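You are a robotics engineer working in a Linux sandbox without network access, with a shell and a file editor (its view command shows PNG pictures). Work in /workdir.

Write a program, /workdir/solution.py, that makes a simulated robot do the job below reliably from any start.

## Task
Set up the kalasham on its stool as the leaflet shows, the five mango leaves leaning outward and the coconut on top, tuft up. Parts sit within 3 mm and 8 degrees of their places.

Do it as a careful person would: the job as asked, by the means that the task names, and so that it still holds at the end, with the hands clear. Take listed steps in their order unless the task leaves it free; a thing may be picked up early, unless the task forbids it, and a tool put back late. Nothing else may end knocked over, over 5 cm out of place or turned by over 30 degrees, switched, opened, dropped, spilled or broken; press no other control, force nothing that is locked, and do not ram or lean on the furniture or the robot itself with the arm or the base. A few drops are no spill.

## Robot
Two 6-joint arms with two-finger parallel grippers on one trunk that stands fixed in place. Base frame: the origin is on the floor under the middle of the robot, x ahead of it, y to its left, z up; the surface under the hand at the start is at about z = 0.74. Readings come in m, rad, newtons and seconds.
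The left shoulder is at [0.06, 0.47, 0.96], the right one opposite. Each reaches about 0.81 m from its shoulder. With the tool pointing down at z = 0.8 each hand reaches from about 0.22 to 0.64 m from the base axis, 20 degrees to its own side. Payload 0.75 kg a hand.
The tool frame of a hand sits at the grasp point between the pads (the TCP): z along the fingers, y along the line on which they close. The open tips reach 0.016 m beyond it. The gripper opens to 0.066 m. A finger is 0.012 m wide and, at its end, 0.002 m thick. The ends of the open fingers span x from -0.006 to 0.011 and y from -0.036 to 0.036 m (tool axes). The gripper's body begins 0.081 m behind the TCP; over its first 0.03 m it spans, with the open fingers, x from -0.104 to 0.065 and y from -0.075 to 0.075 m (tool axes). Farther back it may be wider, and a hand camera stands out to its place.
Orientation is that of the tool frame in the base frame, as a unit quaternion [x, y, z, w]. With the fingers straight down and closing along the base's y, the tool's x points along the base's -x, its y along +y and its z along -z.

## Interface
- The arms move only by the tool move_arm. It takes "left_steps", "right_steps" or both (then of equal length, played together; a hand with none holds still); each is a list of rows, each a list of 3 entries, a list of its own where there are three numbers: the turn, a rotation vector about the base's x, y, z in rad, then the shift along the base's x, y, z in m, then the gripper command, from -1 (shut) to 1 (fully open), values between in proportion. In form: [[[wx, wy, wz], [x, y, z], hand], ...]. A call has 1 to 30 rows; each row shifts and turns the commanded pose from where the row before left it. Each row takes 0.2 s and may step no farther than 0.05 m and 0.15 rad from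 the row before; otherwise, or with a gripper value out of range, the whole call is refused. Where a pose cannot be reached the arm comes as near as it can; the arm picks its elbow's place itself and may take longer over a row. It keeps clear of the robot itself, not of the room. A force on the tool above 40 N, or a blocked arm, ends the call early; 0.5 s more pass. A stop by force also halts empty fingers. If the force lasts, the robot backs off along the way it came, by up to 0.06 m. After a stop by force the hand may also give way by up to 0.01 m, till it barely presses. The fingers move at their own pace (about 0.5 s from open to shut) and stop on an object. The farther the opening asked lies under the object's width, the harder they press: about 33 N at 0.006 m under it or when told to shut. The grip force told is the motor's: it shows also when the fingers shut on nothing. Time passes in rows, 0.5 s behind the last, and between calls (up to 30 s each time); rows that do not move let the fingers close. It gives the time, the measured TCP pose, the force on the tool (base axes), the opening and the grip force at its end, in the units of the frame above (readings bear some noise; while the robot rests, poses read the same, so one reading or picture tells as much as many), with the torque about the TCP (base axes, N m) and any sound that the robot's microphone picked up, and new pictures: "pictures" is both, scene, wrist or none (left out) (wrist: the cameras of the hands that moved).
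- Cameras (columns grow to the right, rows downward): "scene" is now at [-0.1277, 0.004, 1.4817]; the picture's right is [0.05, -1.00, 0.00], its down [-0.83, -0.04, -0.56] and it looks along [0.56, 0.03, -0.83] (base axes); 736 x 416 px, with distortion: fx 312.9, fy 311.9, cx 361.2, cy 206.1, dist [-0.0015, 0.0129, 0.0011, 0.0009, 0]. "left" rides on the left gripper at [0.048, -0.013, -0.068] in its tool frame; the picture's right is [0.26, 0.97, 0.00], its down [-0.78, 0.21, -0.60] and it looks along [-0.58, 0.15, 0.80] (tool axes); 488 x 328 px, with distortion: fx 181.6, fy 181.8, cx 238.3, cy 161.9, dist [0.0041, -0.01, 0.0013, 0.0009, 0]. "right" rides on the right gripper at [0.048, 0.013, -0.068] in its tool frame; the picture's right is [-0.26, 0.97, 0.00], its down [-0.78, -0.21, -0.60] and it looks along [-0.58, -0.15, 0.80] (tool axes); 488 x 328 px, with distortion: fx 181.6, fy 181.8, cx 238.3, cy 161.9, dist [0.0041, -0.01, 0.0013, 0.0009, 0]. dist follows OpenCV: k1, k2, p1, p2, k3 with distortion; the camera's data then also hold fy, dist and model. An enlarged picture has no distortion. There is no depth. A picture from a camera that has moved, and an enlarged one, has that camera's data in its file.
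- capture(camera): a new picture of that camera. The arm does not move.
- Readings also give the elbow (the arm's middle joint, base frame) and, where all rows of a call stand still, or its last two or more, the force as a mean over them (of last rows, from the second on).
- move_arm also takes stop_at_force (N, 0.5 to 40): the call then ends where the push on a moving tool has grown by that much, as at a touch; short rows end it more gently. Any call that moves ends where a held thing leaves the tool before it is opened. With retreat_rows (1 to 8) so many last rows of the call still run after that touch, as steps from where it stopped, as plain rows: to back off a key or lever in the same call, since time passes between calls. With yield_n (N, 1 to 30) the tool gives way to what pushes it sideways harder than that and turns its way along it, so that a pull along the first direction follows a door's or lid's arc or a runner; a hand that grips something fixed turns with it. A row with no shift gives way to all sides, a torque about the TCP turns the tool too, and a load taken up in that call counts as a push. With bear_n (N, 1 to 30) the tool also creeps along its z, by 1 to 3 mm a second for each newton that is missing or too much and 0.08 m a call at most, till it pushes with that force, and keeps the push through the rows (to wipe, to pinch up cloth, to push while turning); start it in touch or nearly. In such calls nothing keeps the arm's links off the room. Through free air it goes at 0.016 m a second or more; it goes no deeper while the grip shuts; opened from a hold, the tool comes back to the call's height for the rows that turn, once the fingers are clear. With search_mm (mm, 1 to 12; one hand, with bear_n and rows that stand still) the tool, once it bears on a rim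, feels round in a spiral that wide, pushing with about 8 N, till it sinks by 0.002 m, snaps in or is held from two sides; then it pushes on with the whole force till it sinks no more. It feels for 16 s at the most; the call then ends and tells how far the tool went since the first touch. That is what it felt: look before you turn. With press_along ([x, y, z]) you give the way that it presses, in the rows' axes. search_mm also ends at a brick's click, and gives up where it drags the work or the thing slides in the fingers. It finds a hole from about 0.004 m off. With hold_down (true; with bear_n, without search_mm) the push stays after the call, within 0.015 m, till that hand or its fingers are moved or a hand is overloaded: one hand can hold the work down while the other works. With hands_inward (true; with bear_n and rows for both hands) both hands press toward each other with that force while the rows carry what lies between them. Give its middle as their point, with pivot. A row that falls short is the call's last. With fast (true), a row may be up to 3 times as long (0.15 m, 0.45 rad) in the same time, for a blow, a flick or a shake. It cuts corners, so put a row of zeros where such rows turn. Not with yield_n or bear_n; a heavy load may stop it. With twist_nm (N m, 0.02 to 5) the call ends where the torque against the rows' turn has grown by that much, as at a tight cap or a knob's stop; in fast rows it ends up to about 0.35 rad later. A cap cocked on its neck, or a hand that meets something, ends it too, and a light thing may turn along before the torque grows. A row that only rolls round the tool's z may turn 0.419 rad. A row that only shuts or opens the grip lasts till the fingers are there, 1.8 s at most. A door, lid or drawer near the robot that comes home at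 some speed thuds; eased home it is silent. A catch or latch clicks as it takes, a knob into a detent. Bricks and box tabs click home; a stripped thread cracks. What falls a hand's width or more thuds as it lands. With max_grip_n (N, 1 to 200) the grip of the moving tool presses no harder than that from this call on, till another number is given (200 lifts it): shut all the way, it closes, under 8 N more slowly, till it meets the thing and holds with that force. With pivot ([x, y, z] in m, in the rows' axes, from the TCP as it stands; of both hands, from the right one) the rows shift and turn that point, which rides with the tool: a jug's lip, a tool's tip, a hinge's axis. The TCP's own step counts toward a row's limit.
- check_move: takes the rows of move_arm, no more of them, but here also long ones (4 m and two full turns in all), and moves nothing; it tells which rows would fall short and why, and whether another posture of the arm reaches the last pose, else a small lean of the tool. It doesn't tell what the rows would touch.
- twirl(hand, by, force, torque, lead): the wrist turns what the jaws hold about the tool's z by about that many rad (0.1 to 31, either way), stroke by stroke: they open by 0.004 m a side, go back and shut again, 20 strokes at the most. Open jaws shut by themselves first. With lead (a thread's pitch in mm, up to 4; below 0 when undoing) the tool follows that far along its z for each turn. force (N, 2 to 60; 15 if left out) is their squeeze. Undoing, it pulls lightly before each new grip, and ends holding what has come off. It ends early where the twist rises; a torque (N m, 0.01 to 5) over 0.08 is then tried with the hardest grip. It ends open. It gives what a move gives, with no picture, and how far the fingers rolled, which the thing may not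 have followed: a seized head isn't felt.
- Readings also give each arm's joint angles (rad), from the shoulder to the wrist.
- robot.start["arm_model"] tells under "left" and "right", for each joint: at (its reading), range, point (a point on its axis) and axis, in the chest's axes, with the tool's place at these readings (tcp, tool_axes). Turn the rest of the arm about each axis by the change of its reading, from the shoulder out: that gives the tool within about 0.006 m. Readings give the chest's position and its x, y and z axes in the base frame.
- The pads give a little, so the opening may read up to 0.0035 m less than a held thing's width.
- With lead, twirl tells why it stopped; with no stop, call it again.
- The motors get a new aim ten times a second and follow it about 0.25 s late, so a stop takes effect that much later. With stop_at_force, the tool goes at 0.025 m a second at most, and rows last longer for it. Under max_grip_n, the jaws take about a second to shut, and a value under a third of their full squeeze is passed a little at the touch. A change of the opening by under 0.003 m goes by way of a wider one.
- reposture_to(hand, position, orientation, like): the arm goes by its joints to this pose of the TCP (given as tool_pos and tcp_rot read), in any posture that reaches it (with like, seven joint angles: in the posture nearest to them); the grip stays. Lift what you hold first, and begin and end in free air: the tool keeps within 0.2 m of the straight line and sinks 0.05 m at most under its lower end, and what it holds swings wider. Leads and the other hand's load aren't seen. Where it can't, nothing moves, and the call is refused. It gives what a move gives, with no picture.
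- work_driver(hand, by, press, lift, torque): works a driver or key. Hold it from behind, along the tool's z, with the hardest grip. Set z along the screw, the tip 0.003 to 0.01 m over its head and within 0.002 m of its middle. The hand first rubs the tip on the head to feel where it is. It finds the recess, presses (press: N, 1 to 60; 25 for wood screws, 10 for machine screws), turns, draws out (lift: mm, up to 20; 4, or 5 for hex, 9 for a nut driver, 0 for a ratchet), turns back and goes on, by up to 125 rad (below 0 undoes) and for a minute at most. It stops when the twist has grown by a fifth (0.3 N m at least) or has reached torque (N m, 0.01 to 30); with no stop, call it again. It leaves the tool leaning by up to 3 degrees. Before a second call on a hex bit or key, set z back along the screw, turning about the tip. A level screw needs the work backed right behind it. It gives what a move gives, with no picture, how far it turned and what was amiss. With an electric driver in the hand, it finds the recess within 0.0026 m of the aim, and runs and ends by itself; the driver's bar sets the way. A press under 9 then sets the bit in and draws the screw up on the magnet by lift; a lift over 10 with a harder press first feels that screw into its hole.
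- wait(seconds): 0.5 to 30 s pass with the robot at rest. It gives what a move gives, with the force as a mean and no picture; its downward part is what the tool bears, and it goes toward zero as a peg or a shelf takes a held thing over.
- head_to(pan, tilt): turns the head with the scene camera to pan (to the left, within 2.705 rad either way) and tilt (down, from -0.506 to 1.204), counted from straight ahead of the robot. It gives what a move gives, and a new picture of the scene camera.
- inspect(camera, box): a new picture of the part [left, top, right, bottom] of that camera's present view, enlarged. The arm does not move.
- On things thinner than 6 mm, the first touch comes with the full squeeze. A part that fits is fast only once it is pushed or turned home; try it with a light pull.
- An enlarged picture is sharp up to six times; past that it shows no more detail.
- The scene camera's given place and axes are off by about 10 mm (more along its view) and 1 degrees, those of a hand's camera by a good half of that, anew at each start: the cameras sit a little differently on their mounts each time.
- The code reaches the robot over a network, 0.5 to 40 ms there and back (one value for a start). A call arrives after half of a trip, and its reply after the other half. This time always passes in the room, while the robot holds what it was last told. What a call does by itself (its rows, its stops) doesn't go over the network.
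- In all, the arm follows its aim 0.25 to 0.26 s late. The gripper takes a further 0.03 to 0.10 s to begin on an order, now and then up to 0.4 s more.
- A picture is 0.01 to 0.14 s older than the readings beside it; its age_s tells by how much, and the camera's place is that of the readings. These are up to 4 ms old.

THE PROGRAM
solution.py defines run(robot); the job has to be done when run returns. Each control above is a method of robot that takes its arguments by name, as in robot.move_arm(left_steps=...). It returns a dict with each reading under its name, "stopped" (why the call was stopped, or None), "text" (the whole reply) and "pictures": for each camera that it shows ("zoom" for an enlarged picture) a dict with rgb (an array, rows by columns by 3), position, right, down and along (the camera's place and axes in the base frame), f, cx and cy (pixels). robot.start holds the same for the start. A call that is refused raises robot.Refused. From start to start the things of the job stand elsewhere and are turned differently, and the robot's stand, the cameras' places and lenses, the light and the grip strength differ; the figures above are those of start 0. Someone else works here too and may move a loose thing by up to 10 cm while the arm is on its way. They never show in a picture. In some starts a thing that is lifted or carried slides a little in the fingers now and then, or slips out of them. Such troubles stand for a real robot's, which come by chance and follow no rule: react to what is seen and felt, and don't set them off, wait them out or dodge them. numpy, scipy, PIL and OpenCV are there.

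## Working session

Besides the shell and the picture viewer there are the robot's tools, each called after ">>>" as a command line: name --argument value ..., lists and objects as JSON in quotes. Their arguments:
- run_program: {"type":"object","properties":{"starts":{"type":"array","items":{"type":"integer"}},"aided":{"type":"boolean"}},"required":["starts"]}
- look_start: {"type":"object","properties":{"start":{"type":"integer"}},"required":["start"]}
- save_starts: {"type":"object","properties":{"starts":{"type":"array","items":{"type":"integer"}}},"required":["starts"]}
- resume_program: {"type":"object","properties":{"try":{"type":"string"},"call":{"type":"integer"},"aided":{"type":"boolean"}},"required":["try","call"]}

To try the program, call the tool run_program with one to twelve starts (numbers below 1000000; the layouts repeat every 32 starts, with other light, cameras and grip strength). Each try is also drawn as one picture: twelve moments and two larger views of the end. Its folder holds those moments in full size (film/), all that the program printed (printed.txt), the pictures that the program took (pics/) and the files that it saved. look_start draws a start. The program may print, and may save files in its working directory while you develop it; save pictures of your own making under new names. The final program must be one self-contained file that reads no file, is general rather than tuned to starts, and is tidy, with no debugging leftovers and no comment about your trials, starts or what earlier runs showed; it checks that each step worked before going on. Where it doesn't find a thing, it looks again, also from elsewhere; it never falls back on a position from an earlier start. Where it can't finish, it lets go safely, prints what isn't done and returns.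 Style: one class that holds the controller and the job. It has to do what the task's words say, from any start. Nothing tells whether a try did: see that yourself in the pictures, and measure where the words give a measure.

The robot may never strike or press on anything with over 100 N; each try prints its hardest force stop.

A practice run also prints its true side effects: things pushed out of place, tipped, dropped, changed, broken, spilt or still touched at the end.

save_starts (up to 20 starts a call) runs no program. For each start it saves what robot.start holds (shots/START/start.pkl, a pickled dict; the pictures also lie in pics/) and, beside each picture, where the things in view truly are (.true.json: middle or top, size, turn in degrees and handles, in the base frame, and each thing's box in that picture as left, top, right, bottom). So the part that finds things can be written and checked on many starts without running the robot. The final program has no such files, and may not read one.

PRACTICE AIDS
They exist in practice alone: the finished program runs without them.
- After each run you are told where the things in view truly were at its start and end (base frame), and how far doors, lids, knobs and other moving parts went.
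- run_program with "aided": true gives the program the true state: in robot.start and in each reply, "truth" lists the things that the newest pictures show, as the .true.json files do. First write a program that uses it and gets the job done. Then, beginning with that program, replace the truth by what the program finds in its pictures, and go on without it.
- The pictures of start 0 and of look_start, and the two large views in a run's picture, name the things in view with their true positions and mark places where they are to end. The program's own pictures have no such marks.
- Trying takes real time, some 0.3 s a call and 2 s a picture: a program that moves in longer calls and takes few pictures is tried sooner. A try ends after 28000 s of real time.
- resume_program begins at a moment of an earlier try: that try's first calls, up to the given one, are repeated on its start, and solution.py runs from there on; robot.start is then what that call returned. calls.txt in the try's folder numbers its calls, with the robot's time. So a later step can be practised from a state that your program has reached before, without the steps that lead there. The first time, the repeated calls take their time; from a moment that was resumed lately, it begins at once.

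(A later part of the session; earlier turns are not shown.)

```bash
cd /workdir && awk '($1>=490 && $1<=520) || /^!!/' runs/042_start420/log.txt | grep -v "posts" | cut -c1-160 | tail -24; sed -n 46,125p src/n_route.py
```

```text
!! call 289 stopped in row 9 (right hand): the held thing left the tool; the commanded pose is now the measured one []
 491  857s   grip right miss [-0.6 -2.  -0.4] -> [ 0.3 -2.7 -0.4] w 7.5 F 21.2 lean 21
 494  860s   load leaf3 0.19 0.82/14 0.00/8 tries 13 shift [2.9 0.4 1.8] turn [ 0. 31.  1.] w 7.5 err[-9 -6 -4] tilt 66/67
 497  865s   load leaf3 0.71 0.66/12 0.87/37 tries 4 shift [-1.7  1.1  0.4] turn [-19.   1.  -3.] w 7.5 err[-1  0 -1] tilt 13/11
 497  865s pass right
 499  874s approach left leaf3 w2 tip [16. -4. 48.] cost 0.3
 502  881s   fit leaf3 0.76 0.85/40 0.85/62 moved 1.7mm 0.8° err[-1 -1  0] tilt 39/40
 505  887s   settle x2 [ 0.5 -0.3 -0.5]
 507  891s   grip left miss [-0.3  0.7 -0.1] -> [0.5 0.3 0.1] w 1.8 F 33.0 lean 95
 508  892s   grip right miss [-2.4  1.3 -0.4] -> [-2.3  0.8 -0.7] w 19.4 F 0.0 lean 78
 512  900s   load leaf3 0.76 0.49/4 0.85/82 tries 1 shift [-2.   0.5 -1.3] turn [ 3.  2. -2.] w 1.8 err[0 1 1] tilt 38/38
!! call 513 stopped in row 18 (left hand): the held thing left the tool; the commanded pose is now the measured one ['heard: thud, thud, thud']
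 513  904s SETBACK Setback: the left arm stopped: stopped in row 18 (left hand): the held thing left the tool; the commanded pose is now the measured one.
 513  904s review
 515  908s   fit stool 0.67 0.68/167 moved 0.1mm 0.0° err[-1  0  0] tilt 0/0
        T, elbow = linkage(self.arm[hand], q)
        if opening is None:
            opening = max(self.width(hand), self.opening[hand])
        forearm = np.linspace(elbow, carry(T, -WRIST_TO_TCP * UP), 7, axis=-2)
        free = np.minimum(gripper_room(T, opening, things), room(forearm, things, 0.08).min(-1) - 0.05)
        if carried is not None:
            free = np.minimum(free, room(carry(T @ carried[1], self.shape(carried[0])['sparse']), things).min(-1) - 4 * MM)
        return free

    def sway(self, hand, a, b, q):
        """How far postures tip the tool beyond what the change from posture a to b calls for."""
        a, b, q = (linkage(self.arm[hand], posture)[0][..., 2, :3] for posture in (a, b, q))
        return (angle(q, a) + angle(q, b) - angle(a, b)) / 2

    def route(self, hand, goal, sway):
        """Corners of a clear way to a posture on which the tool sways no more than so far, or None."""
        arm, start, things = self.arm[hand], self.posture(hand), self.obstacles(hand)
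        least = min(self.clearance(hand, np.array([start, goal]), things, carried=self.held[hand]).min() - 2 * MM, 0)

        def clear(a, b):
            """Only near its ends may the way be as tight as they are."""
            q = np.linspace(a, b, int(travel(a, b) / 0.012) + 2)
            needed = np.minimum(least + 0.15 * np.minimum(travel(q, start), travel(q, goal)), 10 * MM)
            return self.sway(hand, start, goal, q).max() < sway and all(
                (self.clearance(hand, q[part], things, carried=self.held[hand]) >= needed[part]).all()
                for part in (slice(1, None, 5), slice(None)))

        if clear(start, goal):
            return [goal]
        reached = ([[start]], [[goal]])
        for attempt in range(160):
            mine, theirs = reached[attempt % 2], reached[1 - attempt % 2]
            way = mine[self.random.integers(len(mine))] if attempt > 40 else mine[0]
            step = self.random.normal([0, -0.3, 0, 0, 0, 0], [0.12, 0.15, 0.25, 0.2, 0.25, 0.2])
            step += self.random.uniform(0, 0.3) * (rest_posture(hand) - way[-1])
            via = np.clip(way[-1] + step * self.random.uniform(0.4, 1 + attempt / 60), LOWEST + 0.2, HIGHEST - 0.1)
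            if sway < np.pi:
                last, T = linkage(arm, [way[-1], via])[0]
                via = postures(arm, frame(spin(2, self.random.normal(0, 0.5)) @ last[:3, :3], T[:3, 3]))
            if slack(via) < 0.05 or via[2] < LOWEST[2] + 0.18 or not clear(way[-1], via):
                continue
            mine.append(way + [via])
            for rest in sorted(theirs, key=lambda other: travel(other[-1], via))[:3]:
                if clear(via, rest[-1]):
                    corners = way + [via] + rest[::-1]
                    return (corners[::-1] if attempt % 2 else corners)[1:]
        return None

    def go(self, hand, goal, still=0):
        """Takes an arm to a posture, round whatever is in the way; a heavy load stays as upright as it can."""
        if travel(goal, self.wanted[hand]) < 1e-3 and not still:
            return
        heavy = self.held[hand] and self.held[hand][0] in HEAVY
        for sway in (14 * DEG, 28 * DEG, 4) if heavy else (4,):
            corners = self.route(hand, goal, sway)
            if corners is not None:
                self.move(hand, corners, 0.7 if self.held[hand] else 1.0, still)
                return self.learn(hand, 0.5) if still else None
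        raise Setback(f'no clear way for the {hand} arm')

    def rest(self, hand):
        """Takes an arm out of the way, without tipping what it holds."""
        if not self.held[hand]:
            return self.go(hand, rest_posture(hand))
        tool, spots = self.tool(hand), self.random.uniform((0.28, 0.2, 0.92), (0.5, 0.45, 1.05), (400, 3))
        R = spin(2, self.random.normal(0, 1, len(spots))) @ tool[:3, :3]
        q = postures(self.arm[hand], frame(R, spots * [1, SIDE[hand], 1]))
        q = q[slack(q) > 0.1]
        q = q[np.argsort(travel(q, self.wanted[hand]))[:40]]
        q = q[self.clearance(hand, q, self.obstacles(hand), carried=self.held[hand]) > 13 * MM]
        self.go(hand, q[0] if len(q) else rest_posture(hand), still=3)

    def viewpoints(self, hand, target, near, far, lowest, count=1500):
        """Postures within reach from which a hand's camera sees a point ahead of its fingers."""
        rise, distance = self.random.uniform(lowest, 85 * DEG, count), self.random.uniform(near, far, (count, 1))
        out = heading(self.random.uniform(0, 2 * np.pi, count)) * np.cos(rise)[:, None] + np.sin(rise)[:, None] * UP
        R = axes(-out, self.random.standard_normal((count, 3))) @ spin(0, -self.random.uniform(12, 24, count) * DEG)
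        q = postures(self.arm[hand], frame(R, target + out * distance) @ inverse(self.arm[hand]['mount']))
        return q[slack(q) > 0.08]
```

```bash
cd /workdir && wc -l src/* && cat dev/build.sh && cat src/t_job.py
```

```text
   120 src/a_math.py
    70 src/b_arm.py
   353 src/c_solids.py
   246 src/d_vision.py
   111 src/e_dots.py
   324 src/f_find.py
   173 src/g_grasps.py
   184 src/m_core.py
   125 src/n_route.py
    56 src/o_calib.py
   238 src/p_look.py
   171 src/q_plan.py
   315 src/r_skills.py
    84 src/s_nudge.py
   209 src/t_job.py
     6 src/z_run.py
  2785 total
#!/bin/sh
# usage: dev/build.sh [experiment]   (no argument: the final program)
cd /workdir
if [ -n "$1" ]; then cat src/[a-y]_*.py dev/rec.py dev/$1.py > solution.py; else cat src/[a-z]_*.py > solution.py; fi
python3 -c "compile(open('solution.py').read(),'solution.py','exec')"
    # ------------------------------------------------------------ the job

    def easiest(self, names):
        return min(names, key=lambda name: self.best_grasp(name, self.at[name])[0]) if len(names) > 1 else names[0]

    def missed(self, name):
        """How often it has not worked to take a part up from where it is."""
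        return sum(length(spot - self.middle(name)) < 40 * MM for spot in self.misses)

    def fetch(self, name):
        """Gets the part, or one like it, into a hand."""
        for hand in HANDS:
            self.rest(hand)
        self.follow_stool()
        if not self.loose(kind_of(name)):
            self.search(name)
        fallen = [other for other in self.loose(kind_of(name)) if self.over_stool(self.middle(other))]
        name = self.easiest(fallen or self.loose(kind_of(name)))
        if not fallen or self.missed(name) > 1:
            found = self.locate(name)
            if not found:
                raise Setback(f'the {kind_of(name)} is not where it was')
            name = self.easiest(found)
        if name in ROUND and self.at[name][2, 2] < 0.5 and self.best_grasp(name, self.at[name], loyalty=0)[0] > DETOUR + 1.5:
            if turn := self.best_swivel(name):
                return self.swivel(name, turn)
        if name in LEAVES and self.at[name][2, 2] < 0.97 and not self.over_stool(self.middle(name)):
            cost = self.best_grasp(name, self.at[name], loyalty=0)[0] + 3 * self.missed(name)
            if cost > 10:
                after, hand, stroke = self.best_push(name)
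                if after < cost - 2:
                    self.misses.clear()
                    return self.push_leaf(name, hand, stroke)
        self.misses.append(self.middle(name))
        self.take(name)
        self.misses.pop()

    def clear_early(self):
        """Takes up a leaf that the stack would bar, so that it is put elsewhere. Gives whether it took one."""
        for leaf in filter(self.soon_barred, LEAVES):
            if self.clearings < 5:
                self.clearings += 1
                for found in filter(self.soon_barred, self.locate(leaf)):
                    self.take(found)
                    return True
        return False

    def advance(self, name):
        """Takes the job one step toward having a part in its place."""
        self.relays.clear()
        hand = next((hand for hand in HANDS if self.held[hand]), None)
        if hand is None and name not in LEAVES and name not in self.at:
            # Before it is sought elsewhere: it may have fallen into its place, or nearly.
            self.at[name] = self.seats(name)[0]
            self.count_done(name)
            self.review()
            if name in self.at:
                return None
        above = [other for other in self.done if stage(other) > stage(name) and other != 'marigold']
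        if hand is None and self.round_neck(name):
            return self.centre_marigold()
        if hand is None:
            return self.take(above[-1]) if above else self.clear_early() or self.fetch(name)
        held, G = self.held[hand]
        if self.unsure:
            self.review()
            self.unsure = False
            return None
        if stage(held) != stage(name):
            return self.put_down(hand)
        seats = self.next_seats(held)
        cost, = self.placing(hand, held, inverse(G)[None], np.array([self.width(hand)]))
        cost += self.carrying(hand, held, self.wanted[hand], seats @ inverse(G))
        seat = seats[cost.argmin()]
        if cost.min() == np.inf:
            if kind_of(held) not in ('leaf', 'collar') or not self.pass_over(hand):
                self.put_down(hand)
        elif self.bring(hand, seat):
            posts = self.posts_for(hand, seat)
            self.place(hand, seat, posts)
            self.count_done(held)
            if not self.seated(held, posts):
                raise Setback(f'the {kind_of(held)} does not sit well')

    def turn_crown(self, views):
        """Finds how the collar is turned, together with the leaves that stand in it."""
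        crown = ['collar'] + [leaf for leaf in LEAVES if leaf in self.done]
        views, centre = self.veiled(views, *crown), self.at['collar'][:3, 3]

        def match(turn):
            frames = [turned(self.at[name], turn * UP, centre) for name in crown]
            results, _ = fit([(self.shape(name), T, doubt(MM, 1.5 * DEG)) for name, T in zip(crown, frames)], views, False)
            return np.mean([result['match'] for result in results]) + 0.03 * (turn == 0)

        turn = max(np.arange(-8, 8) * 4.5 * DEG, key=match)
        self.at.update({name: turned(self.at[name], turn * UP, centre) for name in crown})

    def judge(self, name, views):
        """Measures a part that should be in its place. Gives whether it sits well, or None if it isn't there."""
        support = SEATS[kind_of(name)].support
        if support not in self.at or name == 'pot' and 'ring' not in self.at:
            return None
        if name == 'collar':
            self.turn_crown(views)
        self.at[name] = self.seat_for(name) if name in LEAVES else levelled(self.at[name], self.seat_for(name))
        shown = [outline(view, self.shape(name), self.at[name])[0] for view in self.veiled(views, name)]
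        if sum(map(len, shown)) < 45:
            return True
        laden = name == 'pot' and 'collar' in self.done
        spreads = {name: doubt(2.5 * MM, (0.5 if laden else 4) * DEG), support: doubt(0.5 * MM, 0.2 * DEG)}
        others = [] if any(stage(other) > stage(name) for other in self.done) else hanging(name, self.at[name])
        worth, _ = self.measure(spreads, self.veiled(views, name, support), 5, others)
        return self.sits_well(name) if worth > SURE else None

    def review(self):
        """Measures the stool and all that stands on it; what is amiss in three looks counts as not done."""
        free = [hand for hand in HANDS if not self.held[hand]]
        for hand in free:
            self.rest(hand)
        self.follow_stool()
        doubtful, askew = sorted(self.done, key=stage), {}
        for _ in range(3):
            if not doubtful:
                break
            hand = max(free, key=lambda hand: SIDE[hand] * self.at['stool'][1, 3] + self.random.uniform(0, 0.1))
            top = [name for name in doubtful if stage(name) >= stage(doubtful[-1]) - 1]
            posts = self.lookouts(hand, [(self.shape(name), self.at[name]) for name in top],
                                  np.mean([self.at[name][:3, 3] for name in top], 0),
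                                  self.solids(*top) + self.limbs(OTHER[hand]) + self.loads())
            views = self.looks(posts, np.vstack([self.extent(name) for name in ['stool'] + self.done]))
            self.rest(hand)
            for name in list(doubtful):
                verdict = self.judge(name, views)
                if verdict:
                    doubtful.remove(name)
                elif verdict is not None:
                    askew[name] = self.at[name]
        # What bears a part that sits well must be there; what a stray part may hide is judged once that is taken up.
        highest, self.unsure = max([stage(name) for name in self.done if name not in doubtful], default=0), False
        for name in reversed(doubtful):
            self.at[name] = askew.get(name, self.at[name])
            if any(stage(other) > stage(name) for other in self.strays()):
                self.unsure = True
            elif name in askew or name in LEAVES or stage(name) >= highest:
                self.done.remove(name)
                if name not in askew:
                    del self.at[name]

    def strays(self):
        """The parts, other than leaves, that lie askew on the stool or may have fallen there."""
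        return [name for name in PARTS if name not in LEAVES and name not in self.done and not self.holder(name)
                and (name not in self.at or self.over_stool(self.middle(name)))]

    def recover(self):
        """After a setback: finds out what the hands still hold and what still stands."""
        for hand in HANDS:
            if self.empty(hand):
                self.held[hand] = None
            elif not self.held[hand] and not self.opening[hand]:
                self.let_go(hand, self.width(hand) + 10 * MM)
        if all(self.held.values()):
            giver = min(HANDS, key=self.width)
            self.let_go(giver, self.width(giver) + 12 * MM)
        for hand in HANDS:
            if self.held[hand]:
                self.rest(OTHER[hand])
                self.rest(hand)
                if not self.check_load(hand):
                    self.put_down(hand)
        self.review()

    def work(self):
        """Goes on till all sits well, or till it has been set back too often."""
        setbacks, shaken, reviewed = 0, False, set()
        for _ in range(150):
            try:
                todo = [name for name in PARTS if name not in self.done]
                if not self.ready:
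                    self.prepare()
                elif shaken:
                    self.recover()
                    shaken, reviewed = False, set(self.done)
                elif todo in ([], ['coconut']) and reviewed != set(self.done):
                    self.review()
                    reviewed = set(self.done)
                elif todo:
                    self.advance(todo[0])
                else:
                    break
            except (Setback, LookupError, ValueError) as setback:
                self.report(f'Setback: {setback}.')
                setbacks, shaken = setbacks + 1, self.ready
                if setbacks > self.patience:
                    break

    def finish(self):
        """Puts down what the hands still hold, takes them clear and tells how far the job has got."""
        for hand in HANDS:
            for _ in range(3):
                with suppress(Setback):
                    if self.held[hand]:
                        self.put_down(hand)
                    self.rest(hand)
                    break
        missing = [name for name in PARTS if name not in self.done]
        self.report('Not in place: ' + ', '.join(missing) + '.' if missing else 'The kalasham is set up.')

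    def report(self, text):
        print(text)
```

```bash
cd /workdir && cat src/r_skills.py
```

```text
    # ------------------------------------------------------------ taking, passing and setting down

    def approach(self, hand, name, grasp):
        """Brings the open fingers before a part, where that hand's camera sees it well, and measures it again."""
        T, middle = self.where(name), self.middle(name)
        before_it = back(T @ grasp['at'], STANDOFF)
        tools = [turned(back(before_it, far), turn, middle)
                 for far, turn in zip(self.random.uniform(0, 0.03, 60), self.random.normal(0, 20 * DEG, (60, 3)))]
        q, straight = postures(self.arm[hand], np.array(tools)), self.reach(hand, before_it)
        things = self.obstacles(hand)
        q = q[(slack(q) > 0.05) & (travel(q, straight) < 0.17) & (self.clearance(hand, q, things, WIDEST) > 6 * MM)]
        self.opening[hand] = WIDEST if len(q) else grasp['opening']
        others = [thing for thing in things if length((thing[1] - T).ravel()) > 1e-9]
        focus = carry(T @ grasp['at'], FINGERTIP)
        post = self.best_view(hand, q[:16], [(self.shape(name), T)], focus, others, straight)[0] if len(q) else straight
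        self.go(hand, post, still=3)
        own, head = self.views((hand, 'scene'), self.extent(name), name)
        worth, = self.measure({name: doubt(3 * MM, 4 * DEG)}, [dict(own, doubt=doubt(0, 0)), dict(head, doubt=VIEW_DOUBT[1])])
        if worth < SURE:
            raise Setback(f'the {kind_of(name)} is not where it was')

    def pinch(self, hand, tool, grasp):
        """Goes in to a tool frame and shuts the fingers. Gives the part's frame in the tool's, as it should be then."""
        self.opening[hand] = grasp['opening']
        self.go(hand, self.reach(hand, back(tool, 45 * MM)), still=2)
        self.settle(hand, back(tool, 22 * MM), tool, limit=1.1 * MM)
        self.glide(hand, back(tool, 11 * MM), tool, still=2)
        self.grip(hand, 0, max_grip_n=int(grasp['force']))
        if 'base' in grasp and grasp['width'] + 6 * MM < self.width(hand) < 22 * MM:
            # The leaf has jammed half rolled against the felt; lifted, it rolls on.
            self.glide(hand, raised(self.tool(hand), 8 * MM), still=3)
        width = self.width(hand)
        if abs(width - grasp['width']) < 6 * MM and width > grasp['width'] / 2 - 1.2 * MM and not self.empty(hand):
            return inverse(grasp['holds'])
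        if 'base' in grasp and abs(width - self.grasps['leaf']['width'][grasp['base']]) < 6 * MM < width:
            return inverse(grasp['at'])
        self.let_go(hand, grasp['opening'])
        raise Setback(f'the fingers shut to {width / MM:.0f} mm instead of {grasp["width"] / MM:.0f}')

    def let_go(self, hand, opening):
        """Opens the fingers and draws them back."""
        if self.held[hand] is not None:
            name = self.held[hand][0]
            if self.held[OTHER[hand]] is None or self.held[OTHER[hand]][0] != name:
                self.at[name] = self.where(name)
        self.held[hand] = None
        self.grip(hand, opening)
        tool = linkage(self.arm[hand], self.wanted[hand])[0]
        way = np.array([back(tool, far * MM) for far in (10, 20, 32, 45)])
        self.glide(hand, *way[slack(postures(self.arm[hand], way)) > -0.05], pace=0.25)

    def come_to(self, name):
        """Brings a hand before a loose part. Gives the hand, its grasp and the part's frame as that hand sees it."""
        _, hand, grasp = self.best_grasp(name, self.at[name])
        for _ in range(3):
            if hand is None:
                raise Setback(f'there is no way to grasp the {kind_of(name)}')
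            self.rest(OTHER[hand])
            self.approach(hand, name, grasp)
            seen = self.at[name]
            sunk = lowered(self.shape(name), seen, -UP, self.ground())[2, 3] - seen[2, 3]
            sunk = sunk if -3 * MM < sunk < 6 * MM else 0
            self.at[name] = raised(seen, sunk)
            looker, (_, hand, grasp) = hand, self.best_grasp(name, self.at[name], loyalty=3)
            if hand == looker and travel(postures(self.arm[hand], back(seen @ grasp['at'], STANDOFF)), self.wanted[hand]) < 0.25:
                return hand, grasp, seen
        raise Setback(f'no grasp of the {kind_of(name)} stays possible')

    def take(self, name):
        """Picks a loose part up. A grasp that fails is remembered."""
        hand, grasp, seen = self.come_to(name)
        self.tried.append(seen @ grasp['at'])
        self.held[hand] = (name, self.pinch(hand, seen @ grasp['at'], grasp))
        if name == 'pot' and self.round_neck('marigold'):
            del self.at['marigold']
        self.done = [other for other in self.done if other != name and other in self.at]
        self.lift(hand, grasp['opening'], self.at.pop(name))
        self.tried.pop()

    def draw_out(self, hand):
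        """Draws a leaf up out of its slot, in a grip too light to wedge it there."""
        tool = self.tool(hand)
        self.play(hand, [], still=4, max_grip_n=5)
        for step in range(9):
            risen = (self.tool(hand) - tool)[2, 3]
            if risen > 17 * MM:
                return self.play(hand, [], still=5, max_grip_n=FULL_GRIP)
            q = self.reach(hand, raised(tool, risen + 4 * MM))
            self.play(hand, [q + (0.2 + 0.05 * step) * SAG * levers(self.arm[hand], q, FINGERTIP)], still=2)
        self.glide(hand, self.tool(hand))
        self.play(hand, [], still=1, max_grip_n=FULL_GRIP)
        raise Setback('the leaf is stuck in its slot')

    def lift(self, hand, opening, T):
        """Lifts what the fingers have shut on from a frame. If it is stuck or not held well, it is let go again."""
        name, tool = self.held[hand][0], self.tool(hand)
        low, high = raised(tool, 25 * MM), raised(tool, rise(kind_of(name), T))
        try:
            if name in LEAVES and T[2, 2] > 0.97:
                self.draw_out(hand)
            self.glide(hand, low, high, pace=0.25, still=3)
            self.learn(hand, 0.7)
            if not self.check_load(hand):
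                self.go(hand, self.reach(hand, high))
                self.glide(hand, low, raised(tool, 3 * MM), pace=0.25)
                raise Setback(f'the {kind_of(name)} is not in the hand as it should be')
        except Setback:
            self.let_go(hand, opening)
            self.at[name] = T
            raise

    def show(self, hand):
        """Raises and turns a hand so that the head sees more of its load."""
        (name, G), tool = self.held[hand], self.tool(hand)
        tools = [raised(turned(tool, turn, tool[:3, 3]), 50 * MM) for turn in self.random.normal(0, 35 * DEG, (80, 3))]
        q = postures(self.arm[hand], np.array(tools))
        q = q[(slack(q) > 0.08) & (travel(q, self.wanted[hand]) < 0.35)]
        q = q[self.clearance(hand, q, self.obstacles(hand), carried=self.held[hand]) > 12 * MM][:12]

        def doubt_left(posture):
            limbs = self.limbs(hand, posture)
            T = limbs[0][1] @ G
            return blur(self.insight('scene', self.head, [(self.shape(name), T)], carry(T, self.shape(name)['middle']), limbs))

        if len(q):
            self.go(hand, min(q, key=doubt_left), still=3)

    def check_load(self, hand):
        """Measures how a part lies in the fingers. Gives whether it was seen there."""
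        for attempt in range(3):
            if self.empty(hand):
                break
            if attempt:
                self.show(hand)
            if self.measure_load(hand, 1 + attempt):
                return True
        return False

    def measure_load(self, hand, leeway):
        name, G = self.held[hand]
        tool, shape = self.tool(hand), self.shape(name)
        views = self.views((hand, 'scene'), self.extent(name, leeway * 30 * MM), name)
        views = [dict(views[0], doubt=doubt(0.3 * MM, 0)), dict(views[1], doubt=VIEW_DOUBT[1] * leeway)]
        best, turns = dict(worth=0), [tool[:3, 1] * swung for swung in (0, 18, -18, 36, -36, 60, -60, 90, -90)]
        if name in LEAVES:
            turns[3:3] = [(tool @ G)[:3, 2] * rolled for rolled in (20, -20, 90, -90)]
        for turn in turns:
            T = turned(tool @ G, turn * DEG, carry(tool, FINGERTIP))
            spread = swinging(tool, carry(T, shape['middle']), dict(coconut=5, leaf=3).get(kind_of(name), 2) * MM, 7 * DEG)
            (result,), moved = fit([(shape, T, spread)], views)
            best = max(best, rated(kind_of(name), shape, result, moved), key=lambda item: item['worth'])
            if best['worth'] > (0.65 if name == 'coconut' else 0.55):
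                break
        if best['worth'] > SURE:
            self.note(name, best['T'])
        return best['worth'] > SURE

    def centre_marigold(self):
        """Grips the marigold where it lies askew on the pot, levels it round the neck and lets it go over its seat."""
        self.count_done('marigold')
        hand, grasp, seen = self.come_to('marigold')
        self.pinch(hand, seen @ grasp['at'], grasp)
        seat = self.seat_for('marigold')
        tilts = np.linspace(rotvec(seen[:3, :3] @ seat[:3, :3].T), 0, 5)
        way = [raised(turned(seat, tilt, seat[:3, 3]), (6 + 44 * np.sin(length(tilt))) * MM) @ grasp['at'] for tilt in tilts]
        tool = raised(way[-1], -2 * MM)
        self.glide(hand, raised(self.tool(hand), 3 * MM), *way, tool, still=2)
        for _ in range(2):
            if MM < length(self.miss(hand, tool, FINGERTIP)) < 4 * MM:
                self.learn(hand, 0.8)
                self.glide(hand, tool, still=2)
        self.let_go(hand, grasp['opening'])
        self.review()

    def pass_over(self, giver):
        """Passes a part to the other hand. Gives whether a way to do so was found."""
        name, taker = self.held[giver][0], OTHER[giver]
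        plan = self.meeting(giver)
        if plan is None:
            return False
        q, grasp = plan
        self.rest(taker)
        self.go(giver, q, still=3)
        self.approach(taker, name, grasp)
        self.held[taker] = (name, self.pinch(taker, self.where(name) @ grasp['at'], grasp))
        self.let_go(giver, self.width(giver) + 12 * MM)
        self.rest(giver)
        if not self.check_load(taker):
            raise Setback(f'the {kind_of(name)} was not passed on as it should be')
        return True

    def put_down(self, hand):
        """Sets a hand's load down on the felt."""
        name, G = self.held[hand]
        goal = self.spare_place(hand)
        if goal is None:
            raise Setback(f'there is no place to put the {kind_of(name)} down')
        tool = goal @ inverse(G)
        self.go(hand, self.reach(hand, raised(tool, 40 * MM)), still=3)
        self.settle(hand, raised(tool, 12 * MM), tool, limit=2 * MM)
        self.glide(hand, raised(tool, -MM), still=2)
        self.let_go(hand, self.width(hand) + 10 * MM)

    def measure_on(self, name, posts, shift, turn, others=()):
        """Measures a part together with what it is to sit on. Gives whether both were made out."""
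        support = SEATS[kind_of(name)].support
        views = self.looks(posts, np.vstack([self.extent(name, 8 * MM), self.extent(support, 5 * MM)]))
        return min(self.measure(paired(name, shift, turn), self.veiled(views, name, support), others=others)) > SURE

    def misfit(self, name):
        """How far a part is beside its seat, how far above it, and by what angle it is off."""
        T, seat = self.where(name), self.seat_for(name)
        return length((T - seat)[:2, 3]), (T - seat)[2, 3], gap(T, seat)[1]

    def line_up(self, hand, seat, lead, posts, extra=0):
        """Brings a held part over its seat, shifted by a lead, and measures it there. Gives its height over the
        seat, the change of posture per metre of height, and by how many times the allowed it would miss going down.

        The shoulder alone does the lowering, as the other joints would stick and slip on the way."""
        name, G = self.held[hand]
        way, foot = SEATS[kind_of(name)], UP * self.shape(name)['skin'][:, 2].min()
        point, tool = carry(G, foot), shifted(seat, lead + way.entry * UP) @ inverse(G)
        q = self.reach(hand, tool)
        lift = np.eye(6)[1] / levers(self.arm[hand], q, point)[1]
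        hover = raised(linkage(self.arm[hand], q + (way.hover - way.entry) * lift)[0], extra)
        self.settle(hand, hover, raised(hover, -10 * MM), point, 0.7 * MM + extra / 8)
        if not self.measure_on(name, posts, 1.5 * MM + extra / 14, (2 + extra / (7 * MM)) * DEG):
            raise Setback(f'the {kind_of(name)} and the {way.support} cannot be made out together')
        seat = shifted(self.seat_for(name), lead)
        height = (carry(self.where(name), foot) - carry(seat, foot))[2]
        entering = linkage(self.arm[hand], self.posture(hand) - (height - way.entry) * lift)[0] @ self.held[hand][1]
        aside = length((carry(entering, foot) - carry(seat, foot))[:2])
        return height, lift, max(aside / (0.8 * MM), gap(entering, seat)[1] / way.lean)

    def bring(self, hand, seat):
        """Carries a part to well over its seat. Gives whether it still lies in the fingers as it did."""
        name, G = self.held[hand]
        self.go(hand, self.reach(hand, raised(seat, SEATS[kind_of(name)].hover + 30 * MM) @ inverse(G)), still=3)
        if name in HEAVY and not self.check_load(hand):
            raise Setback(f'the {kind_of(name)} is not in the hand as it should be')
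        return angle(G[:3, 2], self.held[hand][1][:3, 2]) < 6 * DEG

    def posts_for(self, hand, seat, enough=0.62):
        """Posts from which a held part is seen well together with its seat, out of the way of the arm that holds it."""
        name, G = self.held[hand]
        shape, way = self.shape(name), SEATS[kind_of(name)]
        high, tool, low = (raised(seat, height) @ inverse(G) for height in (way.hover + 30 * MM, way.hover, way.drop))
        arm = [limb for T in (high, low) for limb in self.limbs(hand, self.reach(hand, T))]
        arm += self.limbs(hand, self.reach(hand, back(low, 45 * MM)))[1:]
        parts, things = [(shape, tool @ G), (self.shape(way.support), self.at[way.support])], self.solids(way.support)
        focus = carry(raised(seat, way.hover - 4 * MM), UP * shape['skin'][:, 2].min())
        own = self.insight(hand, tool @ self.arm[hand]['mount'], parts, focus, things + [(arm[0][0], tool)])
        posts = self.lookouts(OTHER[hand], parts, focus, things + arm, own * (blur(own) < 5), enough)
        return posts + [(hand, None)] * int(blur(own) < 5 or len(posts) < 2)

    def place(self, hand, seat, posts):
        """Lines a held part up over its seat, by what the cameras see, lowers it and lets it go.

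        The stack has some play, which is used to keep it over the middle of the stool.
        If a part comes down beside its seat, that drift is allowed for in the next attempt."""
        name, drift = self.held[hand][0], np.zeros(3)
        way, stacked = SEATS[kind_of(name)], name in HEAVY
        lead = limited((self.at['stool'] - seat)[:3, 3] * [1, 1, 0], MM) * stacked
        self.line_up(hand, seat, lead, posts, 14 * MM)
        for attempt in range(10):
            if attempt in (4, 7):
                posts = self.posts_for(hand, seat, 0)
            height, lift, miss = self.line_up(hand, self.seat_for(name), lead - drift, posts)
            if miss > 1 + 0.15 * attempt:
                continue
            hover = self.wanted[hand]
            self.move(hand, [hover - (height - (way.drop or -1.5 * MM)) * lift], 0.1, still=2)
            if way.drop:
                break
            seen = self.measure_on(name, posts, 2 * MM, 3 * DEG)
            aside, above, _ = self.misfit(name)
            if name in LEAVES and aside < 3 * MM and above < way.stuck:
                self.move(hand, [self.wanted[hand] - np.clip(2 * above - 2 * MM, 0, 8 * MM) * lift], 0.1, still=1)
                break
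            if name not in LEAVES and seen and aside < 1.8 * MM and above < way.stuck:
                if not stacked or length(self.offset(name)) < (1.2 + 0.2 * attempt) * (1.5 if name == 'coconut' else 1) * MM:
                    break
                lead = limited(lead - 0.6 * self.offset(name), 1.3 * MM)
            elif seen and aside > 1.2 * MM:
                beside = (self.where(name) - self.seat_for(name))[:3, 3] * [1, 1, 0]
                drift = limited(drift + limited(0.5 * beside, 1.3 * MM), 3 * MM)
            self.move(hand, [hover + 0.2 * height * lift], 0.15, still=1)
        else:
            raise Setback(f'the {kind_of(name)} does not go into its place')
        self.let_go(hand, self.width(hand) + 10 * MM)

    def offset(self, name):
        """How far a part is beside the middle of the stool."""
        return (self.middle(name) - self.at['stool'][:3, 3]) * [1, 1, 0]

    def sits_well(self, name):
        """Whether a part is where it belongs. A leaf that is down in its socket can't be far off; of the others,
        most is asked just after they have been put there, when they are seen best."""
        aside, above, turn = self.misfit(name)
        if name in LEAVES:
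            return aside < 4 * MM and above < (4 if 'coconut' in self.done else 2.6) * MM and turn < 9 * DEG
        if name != self.latest or self.placings[name] > 3:
            return aside < 5 * MM and -6 * MM < above < 3.5 * MM and turn < 9.5 * DEG
        centred = name == 'coconut' or length(self.offset(name)) < 2.4 * MM
        return centred and max(aside, abs(above)) < 2.3 * MM and turn < dict(collar=6, marigold=5).get(name, 3) * DEG

    def seated(self, name, posts):
        """Measures a part that has been let go on its support. Gives whether it sits well."""
        self.at[name] = self.seat_for(name)
        return self.measure_on(name, posts, 3 * MM, 5 * DEG, hanging(name, self.at[name])) and self.sits_well(name)

    def count_done(self, name):
        self.done.append(name)
        self.latest = name
        self.placings[name] += 1
```

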